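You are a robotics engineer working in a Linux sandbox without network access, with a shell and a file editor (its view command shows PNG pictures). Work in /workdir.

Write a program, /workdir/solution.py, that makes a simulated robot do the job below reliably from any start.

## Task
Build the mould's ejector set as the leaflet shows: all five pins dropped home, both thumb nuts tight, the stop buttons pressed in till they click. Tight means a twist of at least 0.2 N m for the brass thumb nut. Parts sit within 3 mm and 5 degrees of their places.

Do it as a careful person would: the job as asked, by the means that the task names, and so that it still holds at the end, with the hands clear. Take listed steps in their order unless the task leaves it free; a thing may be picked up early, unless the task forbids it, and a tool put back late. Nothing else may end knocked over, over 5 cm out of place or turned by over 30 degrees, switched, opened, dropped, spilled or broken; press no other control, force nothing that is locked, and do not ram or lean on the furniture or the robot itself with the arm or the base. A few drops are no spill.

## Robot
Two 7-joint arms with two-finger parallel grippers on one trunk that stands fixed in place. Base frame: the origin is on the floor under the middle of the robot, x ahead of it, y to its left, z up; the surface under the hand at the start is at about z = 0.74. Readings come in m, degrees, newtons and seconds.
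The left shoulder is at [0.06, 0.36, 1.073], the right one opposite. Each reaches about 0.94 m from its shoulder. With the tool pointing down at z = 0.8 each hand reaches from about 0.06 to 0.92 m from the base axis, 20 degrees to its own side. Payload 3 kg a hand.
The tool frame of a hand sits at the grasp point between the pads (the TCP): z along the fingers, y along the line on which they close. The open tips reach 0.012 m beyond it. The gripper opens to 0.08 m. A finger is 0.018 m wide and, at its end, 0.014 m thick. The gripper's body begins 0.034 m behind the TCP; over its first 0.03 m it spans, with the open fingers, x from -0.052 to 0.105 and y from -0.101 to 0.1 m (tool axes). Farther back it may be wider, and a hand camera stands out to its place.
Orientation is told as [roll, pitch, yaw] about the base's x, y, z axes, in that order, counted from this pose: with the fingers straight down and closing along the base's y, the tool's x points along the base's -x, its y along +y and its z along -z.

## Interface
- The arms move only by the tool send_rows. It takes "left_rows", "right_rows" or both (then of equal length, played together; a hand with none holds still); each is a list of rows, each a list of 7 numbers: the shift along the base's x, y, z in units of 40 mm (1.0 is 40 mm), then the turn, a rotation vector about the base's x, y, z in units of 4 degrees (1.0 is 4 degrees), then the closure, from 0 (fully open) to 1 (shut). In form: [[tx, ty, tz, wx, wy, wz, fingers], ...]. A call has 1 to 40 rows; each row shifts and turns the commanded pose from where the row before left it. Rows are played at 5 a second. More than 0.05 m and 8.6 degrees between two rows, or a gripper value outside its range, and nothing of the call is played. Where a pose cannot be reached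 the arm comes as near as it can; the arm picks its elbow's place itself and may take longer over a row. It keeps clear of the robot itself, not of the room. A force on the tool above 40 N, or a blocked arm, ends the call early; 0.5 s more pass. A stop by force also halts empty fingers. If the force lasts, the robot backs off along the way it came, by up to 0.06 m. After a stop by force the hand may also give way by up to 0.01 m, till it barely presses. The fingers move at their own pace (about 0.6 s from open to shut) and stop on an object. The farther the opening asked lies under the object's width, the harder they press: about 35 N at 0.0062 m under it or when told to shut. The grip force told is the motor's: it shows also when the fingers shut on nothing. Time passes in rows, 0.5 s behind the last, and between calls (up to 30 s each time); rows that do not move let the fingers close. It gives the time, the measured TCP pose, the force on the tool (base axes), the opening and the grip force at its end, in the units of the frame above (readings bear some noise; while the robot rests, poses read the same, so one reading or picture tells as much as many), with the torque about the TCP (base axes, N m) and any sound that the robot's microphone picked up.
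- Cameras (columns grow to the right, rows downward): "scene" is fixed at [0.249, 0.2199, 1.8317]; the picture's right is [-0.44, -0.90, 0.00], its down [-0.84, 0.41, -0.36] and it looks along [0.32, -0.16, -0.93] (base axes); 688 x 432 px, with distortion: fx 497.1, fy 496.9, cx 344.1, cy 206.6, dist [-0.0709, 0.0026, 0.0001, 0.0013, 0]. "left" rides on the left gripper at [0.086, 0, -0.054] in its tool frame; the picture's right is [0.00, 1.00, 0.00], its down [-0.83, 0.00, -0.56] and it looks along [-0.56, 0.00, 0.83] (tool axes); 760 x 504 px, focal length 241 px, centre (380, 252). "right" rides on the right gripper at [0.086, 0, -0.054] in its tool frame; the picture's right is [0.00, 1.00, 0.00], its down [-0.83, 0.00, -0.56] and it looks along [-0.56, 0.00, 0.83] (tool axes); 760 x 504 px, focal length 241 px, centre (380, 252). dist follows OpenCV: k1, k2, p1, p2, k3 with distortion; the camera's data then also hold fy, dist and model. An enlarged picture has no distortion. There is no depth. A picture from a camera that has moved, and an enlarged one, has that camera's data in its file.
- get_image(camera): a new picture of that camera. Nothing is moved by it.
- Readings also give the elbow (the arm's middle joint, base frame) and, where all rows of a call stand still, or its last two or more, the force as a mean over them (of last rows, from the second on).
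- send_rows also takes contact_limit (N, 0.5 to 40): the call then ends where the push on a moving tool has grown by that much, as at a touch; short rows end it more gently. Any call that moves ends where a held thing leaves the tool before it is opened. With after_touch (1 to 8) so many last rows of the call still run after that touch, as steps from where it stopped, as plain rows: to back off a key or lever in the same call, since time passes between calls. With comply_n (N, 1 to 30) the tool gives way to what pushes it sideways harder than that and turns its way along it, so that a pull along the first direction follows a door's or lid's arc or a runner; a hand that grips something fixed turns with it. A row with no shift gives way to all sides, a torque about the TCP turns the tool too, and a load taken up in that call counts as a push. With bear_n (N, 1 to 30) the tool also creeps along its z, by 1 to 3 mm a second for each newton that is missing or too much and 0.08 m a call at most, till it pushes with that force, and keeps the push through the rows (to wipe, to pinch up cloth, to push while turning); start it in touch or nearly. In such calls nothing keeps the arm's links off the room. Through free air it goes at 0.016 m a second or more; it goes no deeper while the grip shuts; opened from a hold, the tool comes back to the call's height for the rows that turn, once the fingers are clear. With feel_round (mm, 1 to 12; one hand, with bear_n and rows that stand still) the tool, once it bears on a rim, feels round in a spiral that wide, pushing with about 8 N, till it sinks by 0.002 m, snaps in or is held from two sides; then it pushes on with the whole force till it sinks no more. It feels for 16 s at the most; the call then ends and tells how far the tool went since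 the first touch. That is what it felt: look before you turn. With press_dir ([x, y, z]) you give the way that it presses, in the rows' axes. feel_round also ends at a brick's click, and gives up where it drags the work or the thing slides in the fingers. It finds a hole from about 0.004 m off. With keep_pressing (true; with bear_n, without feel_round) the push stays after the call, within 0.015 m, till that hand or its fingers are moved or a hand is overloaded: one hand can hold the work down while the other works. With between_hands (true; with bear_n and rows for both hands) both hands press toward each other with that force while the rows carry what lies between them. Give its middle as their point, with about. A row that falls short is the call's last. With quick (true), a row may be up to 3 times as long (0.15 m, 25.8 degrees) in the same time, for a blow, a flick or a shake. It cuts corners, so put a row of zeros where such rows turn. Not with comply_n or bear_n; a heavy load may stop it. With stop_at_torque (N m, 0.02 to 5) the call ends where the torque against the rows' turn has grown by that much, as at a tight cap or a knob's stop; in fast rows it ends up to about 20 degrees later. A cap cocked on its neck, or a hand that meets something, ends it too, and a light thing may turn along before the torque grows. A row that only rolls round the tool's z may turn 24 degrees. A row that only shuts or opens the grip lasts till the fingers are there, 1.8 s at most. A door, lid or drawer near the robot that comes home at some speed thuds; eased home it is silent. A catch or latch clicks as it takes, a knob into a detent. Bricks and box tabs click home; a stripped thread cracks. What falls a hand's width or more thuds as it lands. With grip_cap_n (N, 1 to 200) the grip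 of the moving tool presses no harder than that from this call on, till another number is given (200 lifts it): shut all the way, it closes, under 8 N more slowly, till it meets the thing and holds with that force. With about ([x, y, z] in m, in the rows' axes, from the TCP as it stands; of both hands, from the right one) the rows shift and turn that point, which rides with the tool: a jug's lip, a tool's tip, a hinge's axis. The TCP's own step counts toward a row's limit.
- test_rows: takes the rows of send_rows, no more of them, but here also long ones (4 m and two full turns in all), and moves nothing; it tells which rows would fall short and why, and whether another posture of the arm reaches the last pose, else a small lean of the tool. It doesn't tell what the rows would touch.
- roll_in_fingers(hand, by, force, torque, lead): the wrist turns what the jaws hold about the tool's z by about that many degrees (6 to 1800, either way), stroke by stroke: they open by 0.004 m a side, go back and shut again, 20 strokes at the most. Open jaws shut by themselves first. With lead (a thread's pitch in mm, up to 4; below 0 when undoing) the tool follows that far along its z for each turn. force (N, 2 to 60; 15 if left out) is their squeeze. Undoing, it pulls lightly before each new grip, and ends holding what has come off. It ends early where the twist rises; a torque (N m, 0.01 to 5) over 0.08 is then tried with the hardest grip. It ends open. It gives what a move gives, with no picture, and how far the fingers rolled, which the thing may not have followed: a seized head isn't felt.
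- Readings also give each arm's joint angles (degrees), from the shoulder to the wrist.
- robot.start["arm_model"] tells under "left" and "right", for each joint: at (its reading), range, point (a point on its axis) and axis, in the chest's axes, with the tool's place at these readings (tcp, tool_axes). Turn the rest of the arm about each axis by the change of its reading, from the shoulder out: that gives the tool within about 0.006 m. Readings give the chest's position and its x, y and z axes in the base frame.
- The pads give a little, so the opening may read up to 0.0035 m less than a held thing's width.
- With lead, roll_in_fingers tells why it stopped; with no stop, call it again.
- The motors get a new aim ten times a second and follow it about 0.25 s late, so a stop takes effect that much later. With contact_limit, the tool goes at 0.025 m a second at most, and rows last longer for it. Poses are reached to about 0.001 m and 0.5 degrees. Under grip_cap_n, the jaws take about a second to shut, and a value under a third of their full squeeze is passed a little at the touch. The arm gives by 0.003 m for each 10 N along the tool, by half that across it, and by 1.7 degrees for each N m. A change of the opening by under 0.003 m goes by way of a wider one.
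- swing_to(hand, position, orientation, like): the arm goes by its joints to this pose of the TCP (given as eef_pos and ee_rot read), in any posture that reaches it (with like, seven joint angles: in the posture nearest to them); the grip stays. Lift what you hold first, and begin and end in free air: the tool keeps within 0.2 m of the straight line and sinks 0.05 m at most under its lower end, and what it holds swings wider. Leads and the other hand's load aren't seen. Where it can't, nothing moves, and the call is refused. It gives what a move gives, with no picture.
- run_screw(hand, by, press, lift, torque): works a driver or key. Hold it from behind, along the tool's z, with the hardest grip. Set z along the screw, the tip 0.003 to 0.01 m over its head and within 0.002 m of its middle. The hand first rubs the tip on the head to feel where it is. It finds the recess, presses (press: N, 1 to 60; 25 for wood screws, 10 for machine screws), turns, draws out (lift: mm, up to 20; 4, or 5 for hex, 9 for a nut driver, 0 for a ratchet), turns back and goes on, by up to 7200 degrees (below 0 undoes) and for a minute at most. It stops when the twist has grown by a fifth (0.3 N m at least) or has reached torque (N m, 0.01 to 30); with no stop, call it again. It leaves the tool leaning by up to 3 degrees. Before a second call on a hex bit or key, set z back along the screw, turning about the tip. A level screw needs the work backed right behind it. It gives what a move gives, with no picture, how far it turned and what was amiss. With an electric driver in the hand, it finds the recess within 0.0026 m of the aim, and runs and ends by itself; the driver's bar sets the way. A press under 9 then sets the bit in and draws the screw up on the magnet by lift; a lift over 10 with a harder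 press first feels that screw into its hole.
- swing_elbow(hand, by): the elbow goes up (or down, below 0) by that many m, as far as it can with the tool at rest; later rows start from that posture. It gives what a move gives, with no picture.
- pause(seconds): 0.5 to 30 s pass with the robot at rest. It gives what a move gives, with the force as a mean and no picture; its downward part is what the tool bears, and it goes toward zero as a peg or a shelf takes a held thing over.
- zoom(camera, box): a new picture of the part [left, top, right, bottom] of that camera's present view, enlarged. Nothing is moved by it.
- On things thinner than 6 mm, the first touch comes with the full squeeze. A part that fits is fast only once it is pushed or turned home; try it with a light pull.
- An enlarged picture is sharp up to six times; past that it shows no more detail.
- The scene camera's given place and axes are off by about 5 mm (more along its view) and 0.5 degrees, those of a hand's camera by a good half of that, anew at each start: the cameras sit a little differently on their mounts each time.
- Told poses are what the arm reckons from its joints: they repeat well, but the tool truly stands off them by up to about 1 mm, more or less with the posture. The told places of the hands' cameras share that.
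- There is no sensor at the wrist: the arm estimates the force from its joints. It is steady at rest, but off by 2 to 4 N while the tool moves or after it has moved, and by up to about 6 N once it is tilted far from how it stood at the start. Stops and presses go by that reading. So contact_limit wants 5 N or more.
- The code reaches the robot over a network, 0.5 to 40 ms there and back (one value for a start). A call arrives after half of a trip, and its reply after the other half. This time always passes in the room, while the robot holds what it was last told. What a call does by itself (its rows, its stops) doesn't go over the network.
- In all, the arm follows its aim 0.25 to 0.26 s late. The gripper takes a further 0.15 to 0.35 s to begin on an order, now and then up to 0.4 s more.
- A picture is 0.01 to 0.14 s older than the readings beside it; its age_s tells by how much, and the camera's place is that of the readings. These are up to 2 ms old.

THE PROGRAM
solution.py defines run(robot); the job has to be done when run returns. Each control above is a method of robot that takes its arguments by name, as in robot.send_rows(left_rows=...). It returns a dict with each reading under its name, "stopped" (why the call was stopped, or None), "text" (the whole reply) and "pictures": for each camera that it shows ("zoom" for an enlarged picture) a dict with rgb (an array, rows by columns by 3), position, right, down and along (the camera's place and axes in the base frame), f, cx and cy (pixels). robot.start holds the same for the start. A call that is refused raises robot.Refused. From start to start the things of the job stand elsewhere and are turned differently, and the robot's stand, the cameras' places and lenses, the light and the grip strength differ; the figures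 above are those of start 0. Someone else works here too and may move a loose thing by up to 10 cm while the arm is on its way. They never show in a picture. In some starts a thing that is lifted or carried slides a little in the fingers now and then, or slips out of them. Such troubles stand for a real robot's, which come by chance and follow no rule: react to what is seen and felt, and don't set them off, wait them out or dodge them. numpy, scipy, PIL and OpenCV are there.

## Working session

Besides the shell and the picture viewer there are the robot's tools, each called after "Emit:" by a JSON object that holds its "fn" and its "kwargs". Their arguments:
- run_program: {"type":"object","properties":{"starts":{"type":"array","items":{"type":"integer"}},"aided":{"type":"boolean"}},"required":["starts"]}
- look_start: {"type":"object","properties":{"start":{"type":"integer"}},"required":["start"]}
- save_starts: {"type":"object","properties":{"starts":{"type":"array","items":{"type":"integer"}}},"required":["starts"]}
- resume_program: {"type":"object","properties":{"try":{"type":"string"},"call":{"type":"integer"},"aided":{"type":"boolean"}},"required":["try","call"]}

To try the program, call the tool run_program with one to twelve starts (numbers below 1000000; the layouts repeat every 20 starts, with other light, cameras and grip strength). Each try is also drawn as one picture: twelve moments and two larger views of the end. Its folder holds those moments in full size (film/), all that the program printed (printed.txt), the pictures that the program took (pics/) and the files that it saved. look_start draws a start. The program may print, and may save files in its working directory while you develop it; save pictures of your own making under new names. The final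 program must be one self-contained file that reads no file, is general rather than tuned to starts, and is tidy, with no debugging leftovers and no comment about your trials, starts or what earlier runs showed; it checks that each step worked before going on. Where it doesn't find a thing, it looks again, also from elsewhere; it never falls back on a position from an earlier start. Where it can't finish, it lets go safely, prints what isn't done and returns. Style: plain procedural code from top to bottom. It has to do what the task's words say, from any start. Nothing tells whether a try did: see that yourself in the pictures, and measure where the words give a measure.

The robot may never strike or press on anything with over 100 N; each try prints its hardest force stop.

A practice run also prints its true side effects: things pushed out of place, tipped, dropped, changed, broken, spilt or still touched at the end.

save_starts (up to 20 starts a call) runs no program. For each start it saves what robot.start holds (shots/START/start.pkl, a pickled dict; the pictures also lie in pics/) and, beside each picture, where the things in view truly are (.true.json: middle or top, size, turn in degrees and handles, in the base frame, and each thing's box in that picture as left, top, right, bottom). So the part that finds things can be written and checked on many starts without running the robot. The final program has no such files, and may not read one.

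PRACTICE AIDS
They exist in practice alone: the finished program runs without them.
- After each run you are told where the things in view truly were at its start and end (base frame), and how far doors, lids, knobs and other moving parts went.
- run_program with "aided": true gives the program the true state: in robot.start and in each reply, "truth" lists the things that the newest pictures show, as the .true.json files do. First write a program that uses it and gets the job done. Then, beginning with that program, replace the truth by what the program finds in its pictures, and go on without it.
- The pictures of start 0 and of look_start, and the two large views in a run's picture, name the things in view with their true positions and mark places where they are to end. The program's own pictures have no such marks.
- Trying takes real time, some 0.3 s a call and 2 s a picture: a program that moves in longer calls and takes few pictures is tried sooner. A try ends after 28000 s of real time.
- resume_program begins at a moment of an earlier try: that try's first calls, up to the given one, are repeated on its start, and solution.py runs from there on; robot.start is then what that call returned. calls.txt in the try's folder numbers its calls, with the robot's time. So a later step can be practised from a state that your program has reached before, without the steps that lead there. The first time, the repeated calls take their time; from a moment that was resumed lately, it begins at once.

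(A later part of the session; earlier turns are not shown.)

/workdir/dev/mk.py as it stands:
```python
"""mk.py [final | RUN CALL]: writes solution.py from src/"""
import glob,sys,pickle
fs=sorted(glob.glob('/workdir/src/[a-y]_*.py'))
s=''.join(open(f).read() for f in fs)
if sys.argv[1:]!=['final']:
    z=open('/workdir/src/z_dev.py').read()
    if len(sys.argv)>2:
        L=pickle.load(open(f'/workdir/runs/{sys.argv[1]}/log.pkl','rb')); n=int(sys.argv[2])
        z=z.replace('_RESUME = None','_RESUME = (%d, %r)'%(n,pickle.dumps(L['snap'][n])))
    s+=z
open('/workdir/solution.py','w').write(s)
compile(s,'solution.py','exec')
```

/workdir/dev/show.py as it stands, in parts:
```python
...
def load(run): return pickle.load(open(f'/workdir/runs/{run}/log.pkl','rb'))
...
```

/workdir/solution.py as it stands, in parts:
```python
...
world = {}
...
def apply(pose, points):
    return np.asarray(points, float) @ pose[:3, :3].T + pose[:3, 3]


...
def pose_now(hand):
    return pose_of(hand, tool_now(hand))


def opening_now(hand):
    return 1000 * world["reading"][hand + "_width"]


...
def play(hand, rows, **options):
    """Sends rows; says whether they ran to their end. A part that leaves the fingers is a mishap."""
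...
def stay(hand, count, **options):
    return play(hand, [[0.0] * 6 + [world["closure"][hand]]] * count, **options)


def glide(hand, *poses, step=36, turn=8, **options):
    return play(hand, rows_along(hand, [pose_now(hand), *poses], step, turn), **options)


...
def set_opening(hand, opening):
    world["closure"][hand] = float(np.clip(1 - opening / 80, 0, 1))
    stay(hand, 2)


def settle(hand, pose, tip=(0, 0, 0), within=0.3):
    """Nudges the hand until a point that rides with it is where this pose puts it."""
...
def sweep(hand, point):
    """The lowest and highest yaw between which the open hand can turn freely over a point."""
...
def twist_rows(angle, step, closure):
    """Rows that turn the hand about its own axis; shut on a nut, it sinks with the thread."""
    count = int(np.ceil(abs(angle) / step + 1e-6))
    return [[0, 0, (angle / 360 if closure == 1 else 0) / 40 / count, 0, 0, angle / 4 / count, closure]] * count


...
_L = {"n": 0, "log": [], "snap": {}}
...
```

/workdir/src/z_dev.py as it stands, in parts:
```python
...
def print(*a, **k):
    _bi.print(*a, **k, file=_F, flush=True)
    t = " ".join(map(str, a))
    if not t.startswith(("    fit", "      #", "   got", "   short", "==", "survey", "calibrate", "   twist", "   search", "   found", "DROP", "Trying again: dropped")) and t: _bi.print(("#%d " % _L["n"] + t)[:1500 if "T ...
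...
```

```bash
cd /workdir && cat src/a_head.py && cat dev/nut3.py && ls runs | tail -20
```

```text
"""Builds the mould's ejector set: springs, red plate, pins, green plate, nuts, buttons, rails.

Lengths are in millimetres and angles in degrees. A part's frame lies at the middle of its
underside as it stands in the finished set, with x along its length. A hand's pose is
(x, y, z, yaw, pitch, roll), with the yaw counted on past 180 degrees as the wrist turns.
"""
import contextlib
import functools
import itertools
import re

import cv2
import numpy as np
from scipy.optimize import least_squares
from scipy.spatial.transform import Rotation

TABLE = 740.0
TABLE_LOW, TABLE_HIGH = np.array([150, -700]), np.array([1000, 700])
CORE_UNDERSIDE = TABLE + 53
CORE_TOP = TABLE + 73
RED_TOP = CORE_TOP + 42
GREEN_TOP = RED_TOP + 12
POST_TOP = CORE_TOP + 53
STUD_TOP = RED_TOP + 23
NUT_TURN = 6 * 360.0

# Places on the core plate and on the pin block, in their own frames.
POSTS = [(70, 0), (-70, 0)]
STUDS = [(27, 0), (-27, 0)]
PIN_HOLES = [(40, 17), (40, -17), (-40, 17), (-40, -17)]
BUTTON_HOLES = [(73, -16.5), (-73, 16.5)]
RAIL_LINES = [(0, 55), (0, -55)]
DOWELS = [(55, 55), (-55, 55), (55, -55), (-55, -55)]
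RACK_SLOTS = {"pin": [(-75, 25), (-25, 25), (25, 25), (75, 25)],
              "sprue": [(-60, -25)], "button": [(5, -25), (60, -25)]}

# Length, width and height of the things on the table.
SIZE = {"core": (190, 132, 73), "rack": (200, 96, 40), "red": (170, 54, 12), "green": (170, 54, 12),
        "rail": (150, 18, 62), "spring": (20, 20, 30), "nut": (25, 25, 15),
        "pin": (14, 14, 88), "sprue": (16, 16, 88), "button": (16, 16, 18), "leaflet": (420, 193, 265)}
ROUND = ("spring", "nut", "pin", "sprue", "button")
PINS = ("pin", "sprue")
PAINTED = ("spring", "red", "green")
FIXTURES = ("core", "rack")
MOVABLE = ("red", "green", "rail", "spring", "nut")
FREE_STANDING = FIXTURES + MOVABLE
LEEWAY = {"core": 90, "rack": 45}  # how far a fixture may be slid from where it stood

# A nut or a button is a round head on a thinner foot: radius, bottom and top of each.
HEADED = {"nut": [(7, 0, 5), (12.5, 5, 15)], "button": [(3, 0, 9), (8, 9, 18)]}

# The build in the leaflet's order: each part and where its frame ends up on the core plate.
STEPS = ([("spring", (x, y, CORE_TOP)) for x, y in POSTS] + [("red", (0, 0, RED_TOP - 12))]
         + [("pin", (x, y, RED_TOP - 88)) for x, y in PIN_HOLES] + [("sprue", (0, 0, RED_TOP - 88))]
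         + [("green", (0, 0, RED_TOP))] + [("nut", (x, y, GREEN_TOP)) for x, y in STUDS]
         + [("button", (x, y, GREEN_TOP - 9)) for x, y in BUTTON_HOLES]
         + [("rail", (x, y, CORE_TOP)) for x, y in RAIL_LINES])

# For each part: height of the grasp point over its frame, width held, opening to pick and to let go,
# the part that it is aimed by, how far over its seat it first meets its guide and is let go,
# and by how much the hand may stop short of that with the part in.
HANDLING = {"spring": dict(height=28, width=20, wide=38, loose=30, guide="core", entry=53, drop=0, slack=12),
            "red": dict(height=29, width=60, wide=78, loose=72, guide="core", entry=23, drop=0, slack=3),
            "pin": dict(height=73.5, width=8, wide=26, loose=22, guide="red", entry=88, drop=30, slack=5),
            "sprue": dict(height=73.5, width=10, wide=28, loose=23, guide="red", entry=88, drop=30, slack=5),
            "green": dict(height=15, width=54, wide=76, loose=66, guide="red", entry=23, drop=0, slack=3),
            "nut": dict(height=17, width=25, wide=42, loose=36, guide="green", entry=11, drop=6, slack=2.5),
            "button": dict(height=23.5, width=16, wide=32, loose=26, guide="green", entry=9, drop=0, slack=6),
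            "rail": dict(height=61, width=18, wide=40, loose=25, guide="core", entry=14, drop=0, slack=3)}

# The ways in which a thing may rest on something flat: pitch, roll, height of its middle.
# A part that is let go "tipping" falls on to its side.
RESTS = {kind: {"upright": (0, 0, height / 2)} for kind, (_, _, height) in SIZE.items()}
RESTS["spring"].update(lying=(90, 0, 10))
RESTS["rail"].update(lying=(0, 90, 9), on_end=(90, 0, 75))
RESTS["nut"].update(lying=(90, 0, 12.5), leaning=(41, 0, 10.1), on_head=(180, 0, 7.5), tipping=(100, 0, 13.6))
RESTS["button"].update(lying=(90, 0, 8), leaning=(57, 0, 6.7), on_head=(180, 0, 9), tipping=(108, 0, 10.4))

# Ways to take a part that has fallen over and to turn it: how far from its middle and, with the
# fingertips, over the ground the hand goes; the hand's yaw and pitch; the width held; and how far
# over its seat the part is then let go (None: it has to be set down and taken anew).
FALLEN = {("spring", "lying"): [(3, 1.5, 0, 45, 20, 10), (3, 1.5, 0, 35, 20, 10), (3, 1.5, 180, -24, 20, 10)],
          ("rail", "lying"): [(8, 2, 0, 35, 62, None), (6, 2, 180, -24, 62, None), (0, 2, 0, 0, 62, None)],
          ("rail", "on_end"): [(27, 66, 0, pitch, 18, None) for pitch in (45, 52, 59)] + [(0, 134, 0, 0, 18, None)],
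          ("nut", "lying"): [(6, 2, 0, 45, 25, 6), (6, 2, 0, 35, 25, 6), (5, 2, 180, -24, 25, 6)],
          ("nut", "leaning"): [(5, 3, 0, 35, 25, 6), (3, 4, 0, 20, 25, 6), (3, 4, 180, -20, 25, 6)],
          ("nut", "on_head"): [(4, 1.5, 0, 52, 25, None)],
          ("button", "lying"): [(11, 1.5, 0, 45, 16, 5), (10, 1.5, 0, 35, 16, 5), (9, 1.5, 180, -24, 16, 5)],
          ("button", "leaning"): [(9, 1.5, 0, 45, 16, 3), (7, 1.5, 0, 24, 16, 5), (7, 1.5, 180, -24, 16, 5)],
          ("button", "on_head"): [(4.5, 1.5, 0, 48, 16, None)]}

HANDS = ("left", "right")
SIDE = {"left": 1, "right": -1}
UNWOUND = [-23, -25, 0, 144, 0, 61, -23]  # joint angles of a parked arm with its elbow up
DOWN = np.diag([-1.0, 1.0, -1.0, 1.0])
CAMERA_AT = np.array([86.0, 0.0, -54.0])
CAMERA_AXES = np.array([[0, 1, 0], [-0.8266, 0, -0.5628], [-0.5628, 0, 0.8266]])
LENS = {"f": 241.0, "cx": 380.0, "cy": 252.0}

world = {}


class Trouble(Exception):
    """A step cannot be finished."""


class Mishap(Exception):
    """One attempt at a step failed; it can be tried again."""


# ---------------------------------------------------------------- frames

def frame(x, y, z, yaw=0.0, pitch=0.0, roll=0.0):
    out = np.eye(4)
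    out[:3, :3] = Rotation.from_euler("xyz", [roll, pitch, yaw], degrees=True).as_matrix()
    out[:3, 3] = x, y, z
    return out


def apply(pose, points):
    return np.asarray(points, float) @ pose[:3, :3].T + pose[:3, 3]


def inverse(pose):
    return np.linalg.inv(pose)


def heading(pose):
    return np.degrees(np.arctan2(pose[1, 0], pose[0, 0]))


def wrap(angle, period=360.0):
    return (angle + period / 2) % period - period / 2


def distance(a, b):
    return float(np.hypot(a[0] - b[0], a[1] - b[1]))


def compass(count):
    """So many directions all round, as columns."""
    angles = np.arange(count) * 2 * np.pi / count
    return np.array([np.cos(angles), np.sin(angles)])


def corners(low, high):
    return np.array(list(itertools.product(*zip(low, high))), float)


def middle_of(kind, pose):
    return apply(pose, (0, 0, SIZE[kind][2] / 2))


def about_middle(kind, x, y, z, yaw=0.0, pitch=0.0, roll=0.0):
    """The pose of a part that has its middle at x, y, z."""
    return frame(x, y, z, yaw, pitch, roll) @ frame(0, 0, -SIZE[kind][2] / 2)


def resting(kind, rest, x, y, ground, yaw):
    pitch, roll, height = RESTS[kind][rest]
    return about_middle(kind, x, y, ground + height, yaw, pitch, roll)


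def twins(kind, pose):
    """All the poses that a part could as well be said to have, since it looks the same so turned."""
    flips = (0, 180) if kind in ("spring", "rail") else (0,)
    turns = range(0, 360, 10 if kind in ROUND else 180)
    return [pose @ about_middle(kind, 0, 0, SIZE[kind][2] / 2, turn, 0, flip) for flip in flips for turn in turns]


def rest_of(kind, pose):
    """Which of a part's rests a pose is nearest to."""
    ups = np.array([twin[2, :3] for twin in twins(kind, pose)])
    return max(RESTS[kind], key=lambda rest: (ups @ resting(kind, rest, 0, 0, 0, 0)[2, :3]).max())


def upright(pose):
    return pose[2, 2] > 0.9995


import pickle,sys,numpy as np
for run in sys.argv[1:]:
    L=pickle.load(open(f'/workdir/runs/{run}/log.pkl','rb')); tr={}
    for e in L['log']:
        if e[0]=='call':
            for x in e[4].get('truth',[]):
                if 'nut' in x['name'] and 0.872<x['centre'][2]<0.8812 and x['tilt']<2:
                    k=[q for q in tr if np.hypot(q[0]-x['centre'][0],q[1]-x['centre'][1])<0.01]
                    k=k[0] if k else tuple(x['centre'][:2]); tr.setdefault(k,[]).append((e[1],x['yaw'],x['centre'][2]))
    print(run,[(round(sum((a[1]-b[1]+30)%360-30 for a,b in zip(v,v[1:]))),v[-1][2]) for v in tr.values()])
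044_start91
044_start92
044_start93
044_start94
044_start95
044_start96
044_start97
044_start98
045_start100
045_start101
045_start102
045_start103
045_start104
045_start105
045_start106
045_start107
045_start111
045_start115
045_start118
045_start99
```

```bash
cd /workdir && cat > dev/nut4.py <<'E'
import pickle,sys,glob,numpy as np,re
rows=[]
for d in sorted(sum([glob.glob(p) for p in sys.argv[1:]],[])):
    try: L=pickle.load(open(d+'/log.pkl','rb'))
    except Exception: continue
    calls=[e for e in L['log'] if e[0]=='call' and e[2]=='send_rows']
    for hand in ('left','right'):
        yaw=np.array([c[4][hand+'_ee_rot'][2] for c in calls]); w=np.array([c[4][hand+'_width'] for c in calls])*1000
        T=np.array([c[4][hand+'_ft_torque'][2] for c in calls]); g=np.array([c[4][hand+'_grip_force'] for c in calls])
        dy=(np.diff(yaw)+180)%360-180
        i=0
        while i<len(dy)-18:
            if (abs(dy[i:i+4]+3)<1).all() and abs(dy[i+4])<1.5 and (abs(dy[i+5:i+17]+3)<1.5).all() and w[i+1]>30 and w[i+10]<27:
                o=T[i+1:i+5]; c=T[i+6:i+18]
                rows.append((g[i+10:i+18].mean(),o.mean(),*(c-o.mean()),*dy[i:i+4],*dy[i+5:i+17])); i+=17
            else: i+=1
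R=np.array(rows); np.set_printoptions(precision=2,suppress=True,linewidth=170)
print(len(R))
for lo,hi in ((15,25),(25,30),(30,35),(35,40),(40,60)):
    m=(R[:,0]>=lo)&(R[:,0]<hi)
    if m.any(): print(lo,hi,m.sum(),'g %.1f'%R[m,0].mean(),'base %.2f'%R[m,1].mean(),R[m,2:14].mean(0),'late %.3f +- %.3f'%(R[m,8:14].mean(),R[m,8:14].mean(1).std()/np.sqrt(m.sum())),'\n    dy',R[m,14:].mean(0))
E
python3 dev/nut4.py 'runs/03[5-9]_*' 'runs/04*'
```

```text
145
15 25 16 g 22.5 base 0.02 [0.12 0.12 0.15 0.14 0.14 0.15 0.19 0.18 0.19 0.16 0.12 0.16] late 0.167 +- 0.019 
    dy [-2.96 -3.06 -2.91 -3.06 -2.75 -2.96 -3.   -2.99 -2.94 -3.04 -3.03 -2.94 -3.04 -2.95 -3.07 -2.95]
25 30 40 g 27.5 base 0.01 [0.17 0.16 0.16 0.18 0.2  0.2  0.18 0.18 0.18 0.17 0.15 0.16] late 0.170 +- 0.011 
    dy [-2.97 -2.96 -3.01 -3.02 -2.65 -2.98 -2.98 -2.97 -3.06 -2.99 -3.02 -3.   -2.97 -3.   -3.07 -2.97]
30 35 37 g 32.6 base -0.00 [0.15 0.17 0.17 0.19 0.2  0.21 0.22 0.24 0.22 0.2  0.2  0.2 ] late 0.214 +- 0.017 
    dy [-2.9  -3.03 -2.99 -3.03 -2.64 -3.02 -2.97 -2.96 -2.96 -3.04 -2.95 -2.99 -3.08 -2.99 -2.97 -3.03]
35 40 26 g 37.0 base -0.02 [0.18 0.15 0.18 0.17 0.2  0.22 0.2  0.21 0.22 0.25 0.2  0.21] late 0.215 +- 0.019 
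    dy [-2.96 -3.01 -3.03 -2.93 -2.65 -3.01 -2.98 -2.97 -3.   -2.98 -2.94 -2.98 -3.1  -2.95 -3.01 -2.98]
40 60 26 g 42.4 base 0.00 [0.16 0.19 0.17 0.22 0.24 0.24 0.25 0.26 0.28 0.24 0.25 0.24] late 0.251 +- 0.017 
    dy [-2.93 -3.03 -3.04 -3.03 -2.59 -3.02 -2.89 -2.98 -3.01 -2.94 -3.02 -2.97 -2.99 -3.05 -2.99 -2.96]
```

```bash
cd /workdir && grep -l "twist step" runs/*/detail.txt runs/*/printed.txt 2>/dev/null; for f in $(grep -l "twist step" runs/*/detail.txt | head -1); do grep "twist" $f | grep -v check | cut -c1-150; done
```

```text
runs/022_start11/detail.txt
runs/022_start12/detail.txt
runs/022_start9/detail.txt
   twist first #166 hand -213.5 nut 203.0 T [-0.22, 0.08, 0.0] F [-1.5, 2.7, 4.5] w 23.7 g 31.5 None
   twist run #173 hand -213.8 nut 468.0 T [-0.41, 0.06, 0.0] F [-1.3, 1.4, -0.7] w 23.7 g 30.7 None
   twist run #180 hand -214.5 nut 733.0 T [-0.3, 0.02, 0.02] F [-1.0, 0.8, 4.7] w 24.2 g 31.0 None
   twist run #188 hand -214.2 nut 997.0 T [-0.43, 0.16, -0.01] F [-0.9, 1.5, 2.4] w 24.2 g 31.4 None
   twist run #197 hand -214.2 nut 1261.0 T [-0.37, 0.17, -0.07] F [-1.1, 2.9, 5.0] w 23.9 g 31.4 None
   twist run #204 hand -214.3 nut 1525.0 T [-0.32, 0.06, -0.05] F [-0.5, 3.0, 0.1] w 23.7 g 31.4 None
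   twist run #211 hand -214.4 nut 1790.0 T [-0.3, 0.08, 0.04] F [-0.6, 0.4, 2.3] w 23.7 g 31.4 None
   twist run #218 hand -214.5 nut 2056.0 T [-0.54, -0.03, 0.04] F [-0.3, 2.9, 1.3] w 23.9 g 30.6 None
   twist run #225 hand -14.4 nut 2120.0 T [-0.44, -0.07, -0.21] F [1.7, 0.1, 0.3] w 24.2 g 31.8 None
   twist pause #232 hand 49.7 nut 2120.0 T [-0.3, 0.1, -0.02] F [-0.6, 0.8, 0.9] w 24.2 g 31.6 None
   twist pause #233 hand 49.7 nut 2120.0 T [-0.29, 0.08, -0.02] F [-0.5, 0.9, 0.8] w 24.2 g 31.1 None
   twist pause #234 hand 49.8 nut 2120.0 T [-0.31, 0.09, -0.02] F [-0.5, 0.9, 0.9] w 24.2 g 30.1 None
   twist pause #235 hand 49.8 nut 2120.0 T [-0.3, 0.04, -0.02] F [-0.5, 0.9, 1.0] w 24.2 g 31.2 None
   twist still #236 hand 49.8 nut 2120.0 T [-0.3, 0.07, 0.0] F [-0.4, 0.9, 1.0] w 24.2 g 31.2 None
   twist still #237 hand 49.8 nut 2120.0 T [-0.3, 0.07, -0.01] F [-0.4, 0.9, 0.9] w 24.2 g 31.2 None
   twist still #238 hand 49.8 nut 2120.0 T [-0.29, 0.08, 0.01] F [-0.2, 0.8, 1.0] w 24.2 g 31.0 None
   twist still #239 hand 49.8 nut 2120.0 T [-0.3, 0.05, -0.03] F [-0.3, 0.9, 0.9] w 24.2 g 31.1 None
   twist step #240 hand 46.7 nut 2123.0 T [-0.24, -0.04, 0.07] F [-0.5, 0.3, 0.5] w 24.2 g 31.0 None
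   twist step #241 hand 43.9 nut 2126.0 T [-0.19, 0.01, -0.03] F [-0.7, 0.6, 0.1] w 24.2 g 31.3 None
   twist step #242 hand 40.8 nut 2129.0 T [-0.19, -0.16, -0.14] F [-1.2, 0.9, 0.1] w 24.2 g 31.0 None
   twist held #243 hand 40.8 nut 2129.0 T [-0.18, -0.16, -0.14] F [-1.3, 1.0, 0.2] w 24.2 g 30.9 None
   twist step #244 hand 37.7 nut 2132.0 T [-0.3, -0.04, -0.07] F [-1.5, 1.0, -0.2] w 24.2 g 31.7 None
   twist step #245 hand 34.6 nut 2135.0 T [-0.31, 0.01, -0.02] F [-1.6, 1.0, 0.2] w 24.2 g 31.3 None
   twist step #246 hand 31.9 nut 2138.0 T [-0.39, -0.26, 0.01] F [-2.1, 0.6, 0.3] w 24.2 g 30.3 None
   twist held #247 hand 31.9 nut 2138.0 T [-0.37, -0.28, 0.03] F [-2.1, 0.6, 0.2] w 24.2 g 30.7 None
   twist step #248 hand 28.8 nut 2141.0 T [-0.34, -0.05, 0.08] F [-1.9, 0.5, 0.5] w 24.2 g 30.9 None
   twist step #249 hand 25.8 nut 2144.0 T [-0.35, -0.01, 0.03] F [-2.0, 1.3, 0.8] w 24.2 g 31.0 None
   twist step #250 hand 22.9 nut 2147.0 T [-0.15, -0.03, -0.05] F [-1.3, 0.8, 0.7] w 24.2 g 31.3 None
   twist held #251 hand 22.9 nut 2147.0 T [-0.14, -0.03, -0.03] F [-1.4, 1.0, 0.7] w 24.2 g 31.2 None
   twist step #252 hand 19.8 nut 2150.0 T [-0.12, -0.15, 0.09] F [-1.7, -0.1, 0.2] w 24.2 g 31.0 None
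   twist step #253 hand 16.9 nut 2153.0 T [-0.11, -0.25, -0.18] F [-1.8, -0.1, 0.6] w 24.2 g 31.0 None
   twist step #254 hand 13.9 nut 2156.0 T [-0.08, -0.12, -0.06] F [-1.4, -0.8, 0.0] w 24.2 g 31.1 None
   twist held #255 hand 13.9 nut 2156.0 T [-0.07, -0.11, -0.06] F [-1.5, -0.6, 0.2] w 24.2 g 30.9 None
   twist step #256 hand 11.0 nut 2159.0 T [-0.16, -0.17, 0.15] F [-1.6, -1.5, 0.0] w 24.2 g 31.3 None
   twist step #257 hand 7.9 nut 2162.0 T [-0.13, -0.04, 0.05] F [-1.7, -0.9, -0.1] w 24.2 g 30.7 None
   twist step #258 hand 4.7 nut 2165.0 T [-0.18, 0.14, 0.04] F [-0.4, 0.0, 0.4] w 24.2 g 31.3 None
   twist held #259 hand 4.7 nut 2165.0 T [-0.16, 0.16, 0.04] F [-0.5, -0.1, 0.5] w 24.2 g 31.2 None
   twist step #260 hand 1.9 nut 2168.0 T [-0.43, 0.05, 0.08] F [-0.6, -0.3, 0.5] w 24.2 g 31.0 None
   twist step #261 hand -1.0 nut 2171.0 T [-0.28, -0.01, -0.06] F [-0.5, 0.5, 1.2] w 24.2 g 30.5 None
   twist step #262 hand -3.9 nut 2174.0 T [-0.11, 0.07, 0.04] F [0.0, 0.3, 0.9] w 24.2 g 31.2 None
   twist held #263 hand -4.1 nut 2174.0 T [-0.19, 0.04, -0.14] F [0.4, -0.3, 0.7] w 24.2 g 31.3 None
   twist step #264 hand -6.7 nut 2175.0 T [-0.3, 0.08, 0.05] F [-0.4, -0.6, 1.0] w 24.2 g 31.0 None
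   twist step #265 hand -9.8 nut 2175.0 T [-0.12, 0.13, -0.07] F [1.2, -2.0, 0.8] w 24.2 g 30.9 None
   twist step #266 hand -13.0 nut 2175.0 T [-0.21, 0.19, 0.28] F [0.6, -0.1, 0.5] w 24.2 g 30.8 None
   twist held #267 hand -13.1 nut 2175.0 T [-0.2, 0.23, 0.15] F [1.5, -0.4, 0.6] w 24.2 g 31.0 None
   twist step #268 hand -16.0 nut 2175.0 T [-0.3, 0.28, 0.02] F [0.7, -0.6, 0.5] w 24.2 g 30.9 None
   twist step #269 hand -19.2 nut 2175.0 T [-0.39, 0.13, 0.06] F [-0.8, -1.9, 0.0] w 23.9 g 30.6 None
   twist step #270 hand -22.1 nut 2175.0 T [-0.44, -0.03, 0.0] F [-0.2, 0.6, -0.3] w 23.7 g 31.1 None
   twist held #271 hand -22.1 nut 2175.0 T [-0.44, -0.04, -0.01] F [-0.6, 1.0, -0.2] w 23.7 g 31.0 None
   twist step #272 hand -25.0 nut 2175.0 T [-0.32, -0.02, -0.08] F [1.5, -2.1, -0.8] w 23.7 g 31.4 None
   twist step #273 hand -27.7 nut 2176.0 T [-0.25, 0.21, 0.08] F [-0.3, 0.2, -0.8] w 23.7 g 31.1 None
   twist step #274 hand -31.1 nut 2178.0 T [-0.5, 0.07, 0.12] F [1.2, -1.7, 0.0] w 23.7 g 31.0 None
   twist held #275 hand -31.3 nut 2178.0 T [-0.54, 0.08, 0.01] F [1.7, -1.7, 0.0] w 23.7 g 30.3 None
   twist step #276 hand -33.8 nut 2180.0 T [-0.42, 0.37, 0.13] F [-1.3, -0.6, 0.0] w 23.7 g 31.1 None
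   twist step #277 hand -37.0 nut 2181.0 T [-0.31, 0.13, 0.08] F [-1.4, -0.3, -0.4] w 23.7 g 31.0 None
   twist step #278 hand -39.7 nut 2182.0 T [-0.37, 0.1, 0.07] F [-0.9, -0.7, -0.6] w 23.9 g 31.8 None
   twist held #279 hand -40.0 nut 2182.0 T [-0.36, 0.16, -0.05] F [-1.1, -0.5, -0.2] w 23.9 g 30.6 None
   twist step #280 hand -42.8 nut 2182.0 T [-0.33, 0.12, 0.14] F [-0.7, 0.9, -0.2] w 24.2 g 30.4 None
   twist step #281 hand -45.8 nut 2183.0 T [-0.32, 0.1, 0.02] F [-0.3, 0.1, 0.4] w 24.2 g 31.3 None
   twist step #282 hand -49.1 nut 2183.0 T [-0.39, 0.13, 0.03] F [-0.5, 0.2, 0.3] w 24.2 g 30.9 None
   twist held #283 hand -49.2 nut 2183.0 T [-0.38, 0.24, -0.03] F [-0.1, 0.5, 0.6] w 24.2 g 30.8 None
   twist step #284 hand -51.9 nut 2183.0 T [-0.42, 0.13, 0.15] F [-0.2, 0.6, 0.8] w 24.2 g 31.3 None
   twist step #285 hand -55.1 nut 2183.0 T [-0.21, 0.0, 0.07] F [-0.3, 0.8, 0.5] w 23.9 g 31.0 None
   twist step #286 hand -58.3 nut 2183.0 T [-0.23, 0.16, -0.04] F [-1.2, 1.1, 1.3] w 23.7 g 31.0 None
   twist held #287 hand -58.3 nut 2183.0 T [-0.24, 0.19, -0.07] F [-0.5, 1.6, 1.2] w 23.7 g 30.6 None
   twist step #288 hand -61.0 nut 2183.0 T [-0.31, 0.26, -0.05] F [-0.1, 1.7, 1.4] w 23.7 g 31.0 None
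   twist step #289 hand -63.9 nut 2183.0 T [-0.53, 0.16, 0.1] F [0.8, 2.4, 1.1] w 23.7 g 31.2 None
   twist step #290 hand -66.8 nut 2183.0 T [-0.59, 0.17, 0.28] F [1.1, 1.9, 0.7] w 23.7 g 31.0 None
   twist held #291 hand -67.0 nut 2183.0 T [-0.53, -0.08, 0.01] F [0.2, 2.3, 0.9] w 23.7 g 30.8 None
   twist step #292 hand -69.8 nut 2184.0 T [-0.51, 0.19, 0.32] F [0.2, 1.6, 1.2] w 23.7 g 31.1 None
   twist step #293 hand -72.8 nut 2184.0 T [-0.52, 0.06, 0.15] F [0.4, 1.9, 0.2] w 23.9 g 30.6 None
   twist step #294 hand -75.7 nut 2184.0 T [-0.49, 0.09, 0.11] F [0.5, 1.2, 0.3] w 24.2 g 31.2 None
   twist held #295 hand -75.9 nut 2184.0 T [-0.41, 0.27, 0.03] F [1.2, 0.9, 0.3] w 24.2 g 30.8 None
   twist step #296 hand -79.0 nut 2185.0 T [-0.4, 0.13, 0.15] F [-0.9, 1.6, 0.4] w 24.2 g 30.7 None
   twist step #297 hand -81.7 nut 2185.0 T [-0.27, -0.05, 0.04] F [-0.5, 1.6, 0.1] w 24.2 g 31.0 None
   twist step #298 hand -84.8 nut 2185.0 T [-0.35, 0.09, -0.02] F [-0.4, 1.9, -0.3] w 24.2 g 31.0 None
   twist held #299 hand -84.9 nut 2185.0 T [-0.45, 0.1, 0.01] F [1.0, 1.0, -0.4] w 24.2 g 31.4 None
   twist regrip #305 hand 49.6 nut 2185.0 T [-0.38, -0.12, -0.13] F [-0.5, 0.8, 0.8] w 23.7 g 30.8 None
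   twist slip #306 hand -214.7 nut 2186.0 T [-0.32, 0.02, -0.16] F [-1.0, -0.2, 0.7] w 23.7 g 31.0 None
   twist regrip #313 hand 49.8 nut 2185.0 T [-0.4, 0.1, 0.1] F [-0.4, 1.5, 0.4] w 23.7 g 30.7 None
   twist slip #314 hand -214.2 nut 2187.0 T [-0.22, 0.06, -0.25] F [-1.7, 1.3, 0.4] w 23.7 g 30.8 None
   twist regrip #320 hand 49.8 nut 2187.0 T [-0.41, -0.1, -0.06] F [-1.6, 1.9, -0.3] w 23.7 g 31.6 None
   twist slip #321 hand -214.7 nut 2188.0 T [-0.28, -0.02, -0.35] F [0.0, 0.3, -0.4] w 23.7 g 31.2 None
   twist slowslip #330 hand -49.8 nut 2190.0 T [-0.15, 0.15, 0.11] F [0.6, 0.3, 0.3] w 23.9 g 30.4 None
   twist regrip #344 hand -50.0 nut 2190.0 T [-0.27, 0.03, 0.08] F [-0.3, 1.2, -0.1] w 23.9 g 31.0 None
   twist undo #345 hand -47.3 nut 2190.0 T [-0.4, 0.22, -0.05] F [0.6, 1.2, 0.3] w 23.7 g 30.9 None
   twist undo #346 hand -44.3 nut 2190.0 T [-0.3, 0.24, -0.08] F [0.6, 0.2, 0.7] w 23.7 g 31.1 None
   twist undo #347 hand -41.2 nut 2189.0 T [-0.26, 0.19, -0.11] F [0.1, 0.0, 0.5] w 23.7 g 31.2 None
   twist undo #348 hand -38.6 nut 2189.0 T [-0.33, 0.08, -0.37] F [-1.5, -0.9, -0.1] w 23.7 g 31.2 None
   twist undo #349 hand -35.8 nut 2189.0 T [-0.24, 0.07, -0.31] F [-2.5, -1.4, 0.2] w 23.7 g 30.9 None
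   twist undo #350 hand -32.3 nut 2188.0 T [-0.24, -0.04, -0.34] F [-1.3, 0.4, 0.9] w 23.9 g 31.1 None
   twist undo #351 hand -29.5 nut 2188.0 T [-0.33, -0.08, -0.35] F [-2.3, -0.5, 0.4] w 24.2 g 31.6 None
   twist undo #352 hand -26.5 nut 2188.0 T [-0.35, 0.08, -0.3] F [-2.5, -0.4, 0.3] w 24.2 g 31.0 None
   twist undo #353 hand -23.4 nut 2187.0 T [-0.46, 0.01, -0.25] F [-1.9, -0.7, 0.5] w 24.2 g 30.9 None
   twist undo #354 hand -20.3 nut 2187.0 T [-0.29, 0.0, -0.27] F [-1.0, 0.6, 0.9] w 24.2 g 30.8 None
   twist undo #355 hand -17.4 nut 2187.0 T [-0.47, -0.03, -0.23] F [-1.9, -0.5, 1.3] w 24.2 g 31.1 None
   twist undo #356 hand -14.2 nut 2187.0 T [-0.4, 0.05, -0.2] F [-0.7, 1.0, 1.2] w 23.7 g 31.1 None
   twist undo #357 hand -11.4 nut 2187.0 T [-0.53, 0.09, -0.19] F [-0.9, 1.0, 1.2] w 23.7 g 30.6 None
   twist undo #358 hand -8.3 nut 2187.0 T [-0.53, 0.03, -0.19] F [-1.5, -0.5, 0.8] w 23.7 g 31.2 None
   twist undo #359 hand -5.7 nut 2187.0 T [-0.38, 0.07, -0.32] F [-1.7, -1.1, 0.7] w 23.7 g 31.1 None
   twist undo #360 hand -2.5 nut 2186.0 T [-0.35, 0.17, -0.4] F [-1.4, -1.2, 0.8] w 23.7 g 31.1 None
   twist undo #361 hand 0.3 nut 2186.0 T [-0.54, 0.12, -0.42] F [-2.0, -1.0, 0.7] w 23.9 g 30.9 None
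   twist undo #362 hand 3.5 nut 2185.0 T [-0.37, 0.18, -0.43] F [-1.1, 0.9, 0.6] w 24.2 g 31.2 None
   twist undo #363 hand 6.5 nut 2185.0 T [-0.58, 0.08, -0.25] F [-2.0, -0.5, 0.7] w 24.2 g 30.9 None
   twist undo #364 hand 9.8 nut 2185.0 T [-0.46, -0.06, -0.2] F [-1.3, -0.2, 1.1] w 24.2 g 31.3 None
   twist first #390 hand -57.3 nut 56.0 T [-0.23, 0.26, -0.02] F [-1.8, -2.7, 2.8] w 24.2 g 31.1 None
   twist run #399 hand -57.3 nut 321.0 T [-0.13, 0.14, -0.18] F [-4.4, -0.8, 2.7] w 24.2 g 30.8 None
   twist run #408 hand -57.5 nut 579.0 T [-0.31, 0.03, -0.03] F [-5.5, -3.6, 2.1] w 23.7 g 30.9 None
   twist run #420 hand -57.5 nut 845.0 T [-0.27, 0.15, -0.12] F [-2.9, 0.4, 3.0] w 23.7 g 30.9 None
   twist run #427 hand -57.9 nut 1110.0 T [0.11, 0.09, -0.13] F [-5.3, -4.5, 2.3] w 23.9 g 31.0 None
   twist run #434 hand -58.1 nut 1375.0 T [0.01, 0.04, -0.11] F [-7.1, -3.2, 2.1] w 24.2 g 31.1 None
   twist run #446 hand -57.9 nut 1640.0 T [0.23, -0.03, -0.15] F [-5.7, -4.2, 3.0] w 24.2 g 31.1 None
   twist run #458 hand -57.5 nut 1899.0 T [-0.18, -0.09, -0.03] F [-3.4, -2.3, 0.7] w 23.7 g 31.6 None
   twist run #467 hand -14.6 nut 2122.0 T [-0.25, 0.08, -0.12] F [-2.9, 0.1, 1.7] w 23.7 g 31.2 None
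      #468 roll_in_fingers fingers rolled: 41.0 | strokes: 2 | stopped: the twist at the wrist rose to the torque asked for
   twist roll 0.2 #468 hand -8.8 nut 2177.0 T [-0.16, 0.34, -0.07] F [2.3, -1.6, 1.5] w 38.0 g 0.0 the twist at the wrist rose to the torque asked for
   twist roll 0.25 #469 hand -68.6 nut 2179.0 T [-0.44, 0.13, -0.12] F [-0.1, 2.3, 0.5] w 38.0 g 0.1 None
   twist roll 0.4 #470 hand 51.3 nut 2180.0 T [0.09, 0.0, -0.14] F [-0.4, -2.6, 0.0] w 38.0 g 0.0 None
   twist slip #479 hand -57.2 nut 2190.0 T [-0.17, 0.11, 0.08] F [-0.9, -5.6, 4.1] w 23.9 g 31.1 None
   twist slip #486 hand -57.5 nut 2192.0 T [-0.16, 0.3, 0.14] F [-1.1, -4.4, 3.3] w 23.9 g 31.1 None
```

```bash
cd /workdir && python3 - <<'E'
import pickle,glob,numpy as np
out=[]
for d in sorted(glob.glob('runs/04*')):
    try: L=pickle.load(open(d+'/log.pkl','rb'))
    except Exception: continue
    g=[max(e[4].get('left_grip_force',0),e[4].get('right_grip_force',0)) for e in L['log'] if e[0]=='call']
    st=sum('torque' in str(e[4].get('stopped')) or 'twist' in str(e[4].get('stopped')) for e in L['log'] if e[0]=='call')
    out.append((round(np.percentile(g,90),1),d[5:],st))
for o in sorted(out): print(o,end=' ')
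E
cat > dev/x_nut2.py <<'E'

# ---- nut experiment
STEPS = [s for s in STEPS if s[0] in ("spring", "red", "green", "nut")]
_X = {"k": 0, "tot": 0, "last": None}
def _nut(hand):
    r = world["reading"]
    t = [x for x in r.get("truth", []) if "nut" in x["name"] and np.hypot(*(np.array(x["centre"][:2]) - r[hand + "_eef_pos"][:2])) < 0.01]
    if not t: return None
    y = t[0]["yaw"]
    if _X["last"] is not None: _X["tot"] += (_X["last"] - y + 60) % 360 - 60
    _X["last"] = y
    return _X["tot"]
def _rep(tag, hand):
    r = world["reading"]; print("   twist", tag, "#%d" % _L["n"], "hand %.1f" % pose_now(hand)[3], "nut", _nut(hand), "T", r[hand + "_ft_torque"][2], "w %.1f g %.1f" % (opening_now(hand), r[hand + "_grip_force"]), r["stopped"] and r["stopped"][:60])
def tighten(hand, goal):
    robot = world["robot"]; world["held"] = None; _X["k"] += 1; _X["tot"] = 0; _X["last"] = None; _nut(hand)
    low, high = sweep(hand, apply(goal, (0, 0, 22)))
    def twist(angle, step, **k): play(hand, twist_rows(angle, step, world["closure"][hand]), **k)
    def regrip(cap=200):
        set_opening(hand, 36); twist(high - pose_now(hand)[3], 23)
        start = np.array([*apply(goal, (0, 0, 16 + max(6 - _X["tot"] / 360, 0))), high, 0, 0])
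        glide(hand, start, step=8); settle(hand, start, within=0.5); world["closure"][hand] = 1.0; stay(hand, 8 if cap < 200 else 2, grip_cap_n=cap)
    twist(min(low - pose_now(hand)[3], -1), 12); _rep("first", hand)
    while _X["tot"] < 2130 and _L["n"] < 900:
        regrip(); twist(max(low - high, _X["tot"] - 2140), 23); _rep("run", hand)
    if _X["k"] == 1:
        for cap in (5, 8, 12, 16, 22, 30, 200):
            regrip(cap); _rep("cap %d" % cap, hand)
            for i in range(8 if cap == 5 else 4):
                twist(-6, 3.1); _rep("  step", hand)
        for i in range(5):
            regrip(); twist(low - high, 4); _rep("slow", hand)
    else:
        regrip(); twist(-50, 23); _rep("seat", hand)
        for step in (23, 23, 23, 23, 8, 8, 8, 8, 23, 23, 4, 4, 2):
            regrip(); twist(low - high, step); _rep("slip %d" % step, hand)
E
python3 dev/mk.py && cat dev/x_nut2.py >> solution.py
```

```text
(np.float64(21.2), '042_start76', 0) (np.float64(21.2), '042_start82', 0) (np.float64(22.2), '042_start80', 0) (np.float64(23.2), '040_start68', 0) (np.float64(23.2), '044_start95', 0) (np.float64(24.3), '045_start99', 0) (np.float64(25.3), '044_start98', 0) (np.float64(26.2), '040_start72', 1) (np.float64(26.2), '042_start85', 0) (np.float64(27.1), '044_start94', 0) (np.float64(27.2), '040_start65', 0) (np.float64(27.2), '040_start67', 0) (np.float64(27.2), '045_start115', 0) (np.float64(27.3), '042_start83', 0) (np.float64(27.3), '045_start101', 0) (np.float64(28.2), '040_start64', 0) (np.float64(28.2), '044_start88', 0) (np.float64(28.2), '044_start97', 0) (np.float64(28.3), '044_start89', 0) (np.float64(29.2), '040_start74', 0) (np.float64(29.3), '040_start70', 0) (np.float64(30.1), '044_start87', 0) (np.float64(31.2), '042_start79', 0) (np.float64(31.2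), '042_start86', 0) (np.float64(32.2), '042_start84', 0) (np.float64(32.2), '045_start104', 0) (np.float64(33.2), '040_start63', 1) (np.float64(33.2), '042_start78', 0) (np.float64(33.2), '044_start90', 0) (np.float64(33.2), '045_start107', 0) (np.float64(34.2), '042_start81', 0) (np.float64(34.2), '045_start100', 0) (np.float64(34.2), '045_start111', 0) (np.float64(35.2), '042_start75', 0) (np.float64(35.2), '044_start92', 0) (np.float64(35.2), '044_start93', 0) (np.float64(35.2), '045_start105', 1) (np.float64(37.2), '042_start77', 0) (np.float64(37.2), '045_start102', 0) (np.float64(38.2), '045_start118', 0) (np.float64(39.2), '045_start106', 0) (np.float64(41.6), '040_start73', 0) (np.float64(42.2), '040_start66', 0) (np.float64(42.2), '041_start73', 0) (np.float64(42.2), '044_start91', 0) (np.float64(42.2), '045_start103', 1) (np.float64(43.1), '040_start69', 0) (np.float64(44.2), '040_start71', 0) (np.float64(44.2), '044_start96', 0) 
```

Emit:
{"fn": "run_program", "kwargs": {"starts": [76,96,82], "aided": true}}

```text
start 76: the program ran to its end; ended at 832 s after 485 calls; force stops 0; side effects: none; picture: runs/046_start76/film.png
truly, at the start (base frame, m): mould core plate middle [0.527, 0.086, 0.803], turned -98.0 degrees; ejector pin middle [0.654, -0.084, 0.79], turned -87.0 degrees; ejector pin middle [0.657, -0.134, 0.79], turned -87.0 degrees; ejector pin middle [0.659, -0.184, 0.79], turned -87.0 degrees; ejector pin middle [0.662, -0.234, 0.79], turned -87.0 degrees; bronze sprue pin middle [0.605, -0.101, 0.79], turned -87.0 degrees; die spring middle [0.495, -0.078, 0.755], turned 112.0 degrees; spacer rail middle [0.45, 0.552, 0.771], turned 118.0 degrees; die spring middle [0.62, -0.342, 0.755], turned -50.0 degrees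; spacer rail middle [0.848, 0.366, 0.771], turned -7.0 degrees; red retainer plate middle [0.509, 0.265, 0.757], turned 4.0 degrees; green back plate middle [0.593, 0.386, 0.746], turned -13.0 degrees; brass thumb nut middle [0.763, -0.01, 0.747], turned -46.0 degrees; black stop button middle [0.608, -0.166, 0.78], turned -87.0 degrees; brass thumb nut middle [0.458, -0.164, 0.747], turned 38.0 degrees; black stop button middle [0.611, -0.221, 0.78], turned -87.0 degrees
truly, at the end (base frame, m): mould core plate middle [0.527, 0.086, 0.803], turned -98.0 degrees; ejector pin middle [0.654, -0.084, 0.79], turned -87.0 degrees; ejector pin middle [0.657, -0.134, 0.79], turned -87.0 degrees; ejector pin middle [0.659, -0.184, 0.79], turned -87.0 degrees; ejector pin middle [0.662, -0.234, 0.79], turned -87.0 degrees; bronze sprue pin middle [0.605, -0.101, 0.79], turned -87.0 degrees; die spring middle [0.518, 0.017, 0.828], turned 120.0 degrees; spacer rail middle [0.45, 0.552, 0.771], turned 118.0 degrees; spacer rail middle [0.848, 0.366, 0.771], turned -7.0 degrees; red retainer plate middle [0.527, 0.086, 0.86], turned 82.0 degrees; green back plate middle [0.527, 0.086, 0.861], turned -98.0 degrees; brass thumb nut middle [0.523, 0.059, 0.874], turned -20.0 degrees; black stop button middle [0.608, -0.166, 0.78], turned -87.0 degrees; brass thumb nut middle [0.531, 0.113, 0.874], turned 13.0 degrees; black stop button middle [0.611, -0.221, 0.78], turned -87.0 degrees
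#82 Trying again: the red slipped out of the fingers
#118 Trying again: the green slipped out of the fingers
#485 calls 485 cpu 23 built 6

start 96: the program ran to its end; ended at 775 s after 430 calls; force stops 0; side effects: none; picture: runs/046_start96/film.png
truly, at the start (base frame, m): mould core plate middle [0.527, 0.086, 0.803], turned -98.0 degrees; ejector pin middle [0.654, -0.084, 0.79], turned -87.0 degrees; ejector pin middle [0.657, -0.134, 0.79], turned -87.0 degrees; ejector pin middle [0.659, -0.184, 0.79], turned -87.0 degrees; ejector pin middle [0.662, -0.234, 0.79], turned -87.0 degrees; bronze sprue pin middle [0.605, -0.101, 0.79], turned -87.0 degrees; die spring middle [0.495, -0.078, 0.755], turned 112.0 degrees; spacer rail middle [0.45, 0.552, 0.771], turned 118.0 degrees; die spring middle [0.62, -0.342, 0.755], turned -50.0 degrees; spacer rail middle [0.848, 0.366, 0.771], turned -7.0 degrees; red retainer plate middle [0.509, 0.265, 0.757], turned 4.0 degrees; green back plate middle [0.593, 0.386, 0.746], turned -13.0 degrees; brass thumb nut middle [0.763, -0.01, 0.747], turned -46.0 degrees; black stop button middle [0.608, -0.166, 0.78], turned -87.0 degrees; brass thumb nut middle [0.458, -0.164, 0.747], turned 38.0 degrees; black stop button middle [0.611, -0.221, 0.78], turned -87.0 degrees
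truly, at the end (base frame, m): mould core plate middle [0.527, 0.087, 0.803], turned -98.0 degrees; ejector pin middle [0.654, -0.084, 0.79], turned -87.0 degrees; ejector pin middle [0.657, -0.134, 0.79], turned -87.0 degrees; ejector pin middle [0.659, -0.184, 0.79], turned -87.0 degrees; ejector pin middle [0.662, -0.234, 0.79], turned -87.0 degrees; bronze sprue pin middle [0.605, -0.101, 0.79], turned -87.0 degrees; die spring middle [0.537, 0.157, 0.828], turned 118.0 degrees; spacer rail middle [0.45, 0.552, 0.771], turned 118.0 degrees; die spring middle [0.518, 0.018, 0.828], turned -57.0 degrees; spacer rail middle [0.848, 0.366, 0.771], turned -7.0 degrees; red retainer plate middle [0.527, 0.087, 0.86], turned 82.0 degrees; green back plate middle [0.527, 0.087, 0.861], turned -98.0 degrees; brass thumb nut middle [0.531, 0.114, 0.874], turned -36.0 degrees; black stop button middle [0.608, -0.166, 0.78], turned -87.0 degrees; brass thumb nut middle [0.523, 0.06, 0.874], turned -3.0 degrees; black stop button middle [0.611, -0.221, 0.78], turned -87.0 degrees
#430 calls 430 cpu 20 built 6

start 82: the program ran to its end; ended at 793 s after 444 calls; force stops 0; side effects: none; picture: runs/046_start82/film.png
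truly, at the start (base frame, m): mould core plate middle [0.626, 0.026, 0.803], turned 4.0 degrees; ejector pin middle [0.698, -0.183, 0.79], turned -85.0 degrees; ejector pin middle [0.702, -0.233, 0.79], turned -85.0 degrees; ejector pin middle [0.706, -0.283, 0.79], turned -85.0 degrees; ejector pin middle [0.71, -0.333, 0.79], turned -85.0 degrees; bronze sprue pin middle [0.649, -0.202, 0.79], turned -85.0 degrees; die spring middle [0.527, -0.46, 0.755], turned 27.0 degrees; spacer rail middle [0.608, 0.485, 0.771], turned 42.0 degrees; die spring middle [0.516, -0.256, 0.755], turned -138.0 degrees; spacer rail middle [0.626, 0.267, 0.771], turned 128.0 degrees; red retainer plate middle [0.561, 0.157, 0.757], turned -2.0 degrees; green back plate middle [0.398, 0.211, 0.746], turned -114.0 degrees; brass thumb nut middle [0.534, -0.108, 0.747], turned -173.0 degrees; black stop button middle [0.654, -0.267, 0.78], turned -85.0 degrees; brass thumb nut middle [0.434, -0.13, 0.747], turned 1.0 degrees; black stop button middle [0.659, -0.322, 0.78], turned -85.0 degrees
truly, at the end (base frame, m): mould core plate middle [0.626, 0.026, 0.803], turned 4.0 degrees; ejector pin middle [0.698, -0.183, 0.79], turned -85.0 degrees; ejector pin middle [0.702, -0.233, 0.79], turned -85.0 degrees; ejector pin middle [0.706, -0.283, 0.79], turned -85.0 degrees; ejector pin middle [0.71, -0.333, 0.79], turned -85.0 degrees; bronze sprue pin middle [0.649, -0.202, 0.79], turned -85.0 degrees; die spring middle [0.696, 0.031, 0.828], turned 30.0 degrees; spacer rail middle [0.608, 0.485, 0.771], turned 42.0 degrees; die spring middle [0.556, 0.022, 0.828], turned -129.0 degrees; spacer rail middle [0.626, 0.267, 0.771], turned 128.0 degrees; red retainer plate middle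 [0.626, 0.026, 0.86], turned 3.0 degrees; green back plate middle [0.626, 0.026, 0.861], turned -177.0 degrees; brass thumb nut middle [0.653, 0.028, 0.874], turned 152.0 degrees; black stop button middle [0.654, -0.267, 0.78], turned -85.0 degrees; brass thumb nut middle [0.599, 0.025, 0.874], turned -26.0 degrees; black stop button middle [0.659, -0.322, 0.78], turned -85.0 degrees
#444 calls 444 cpu 21 built 6
```

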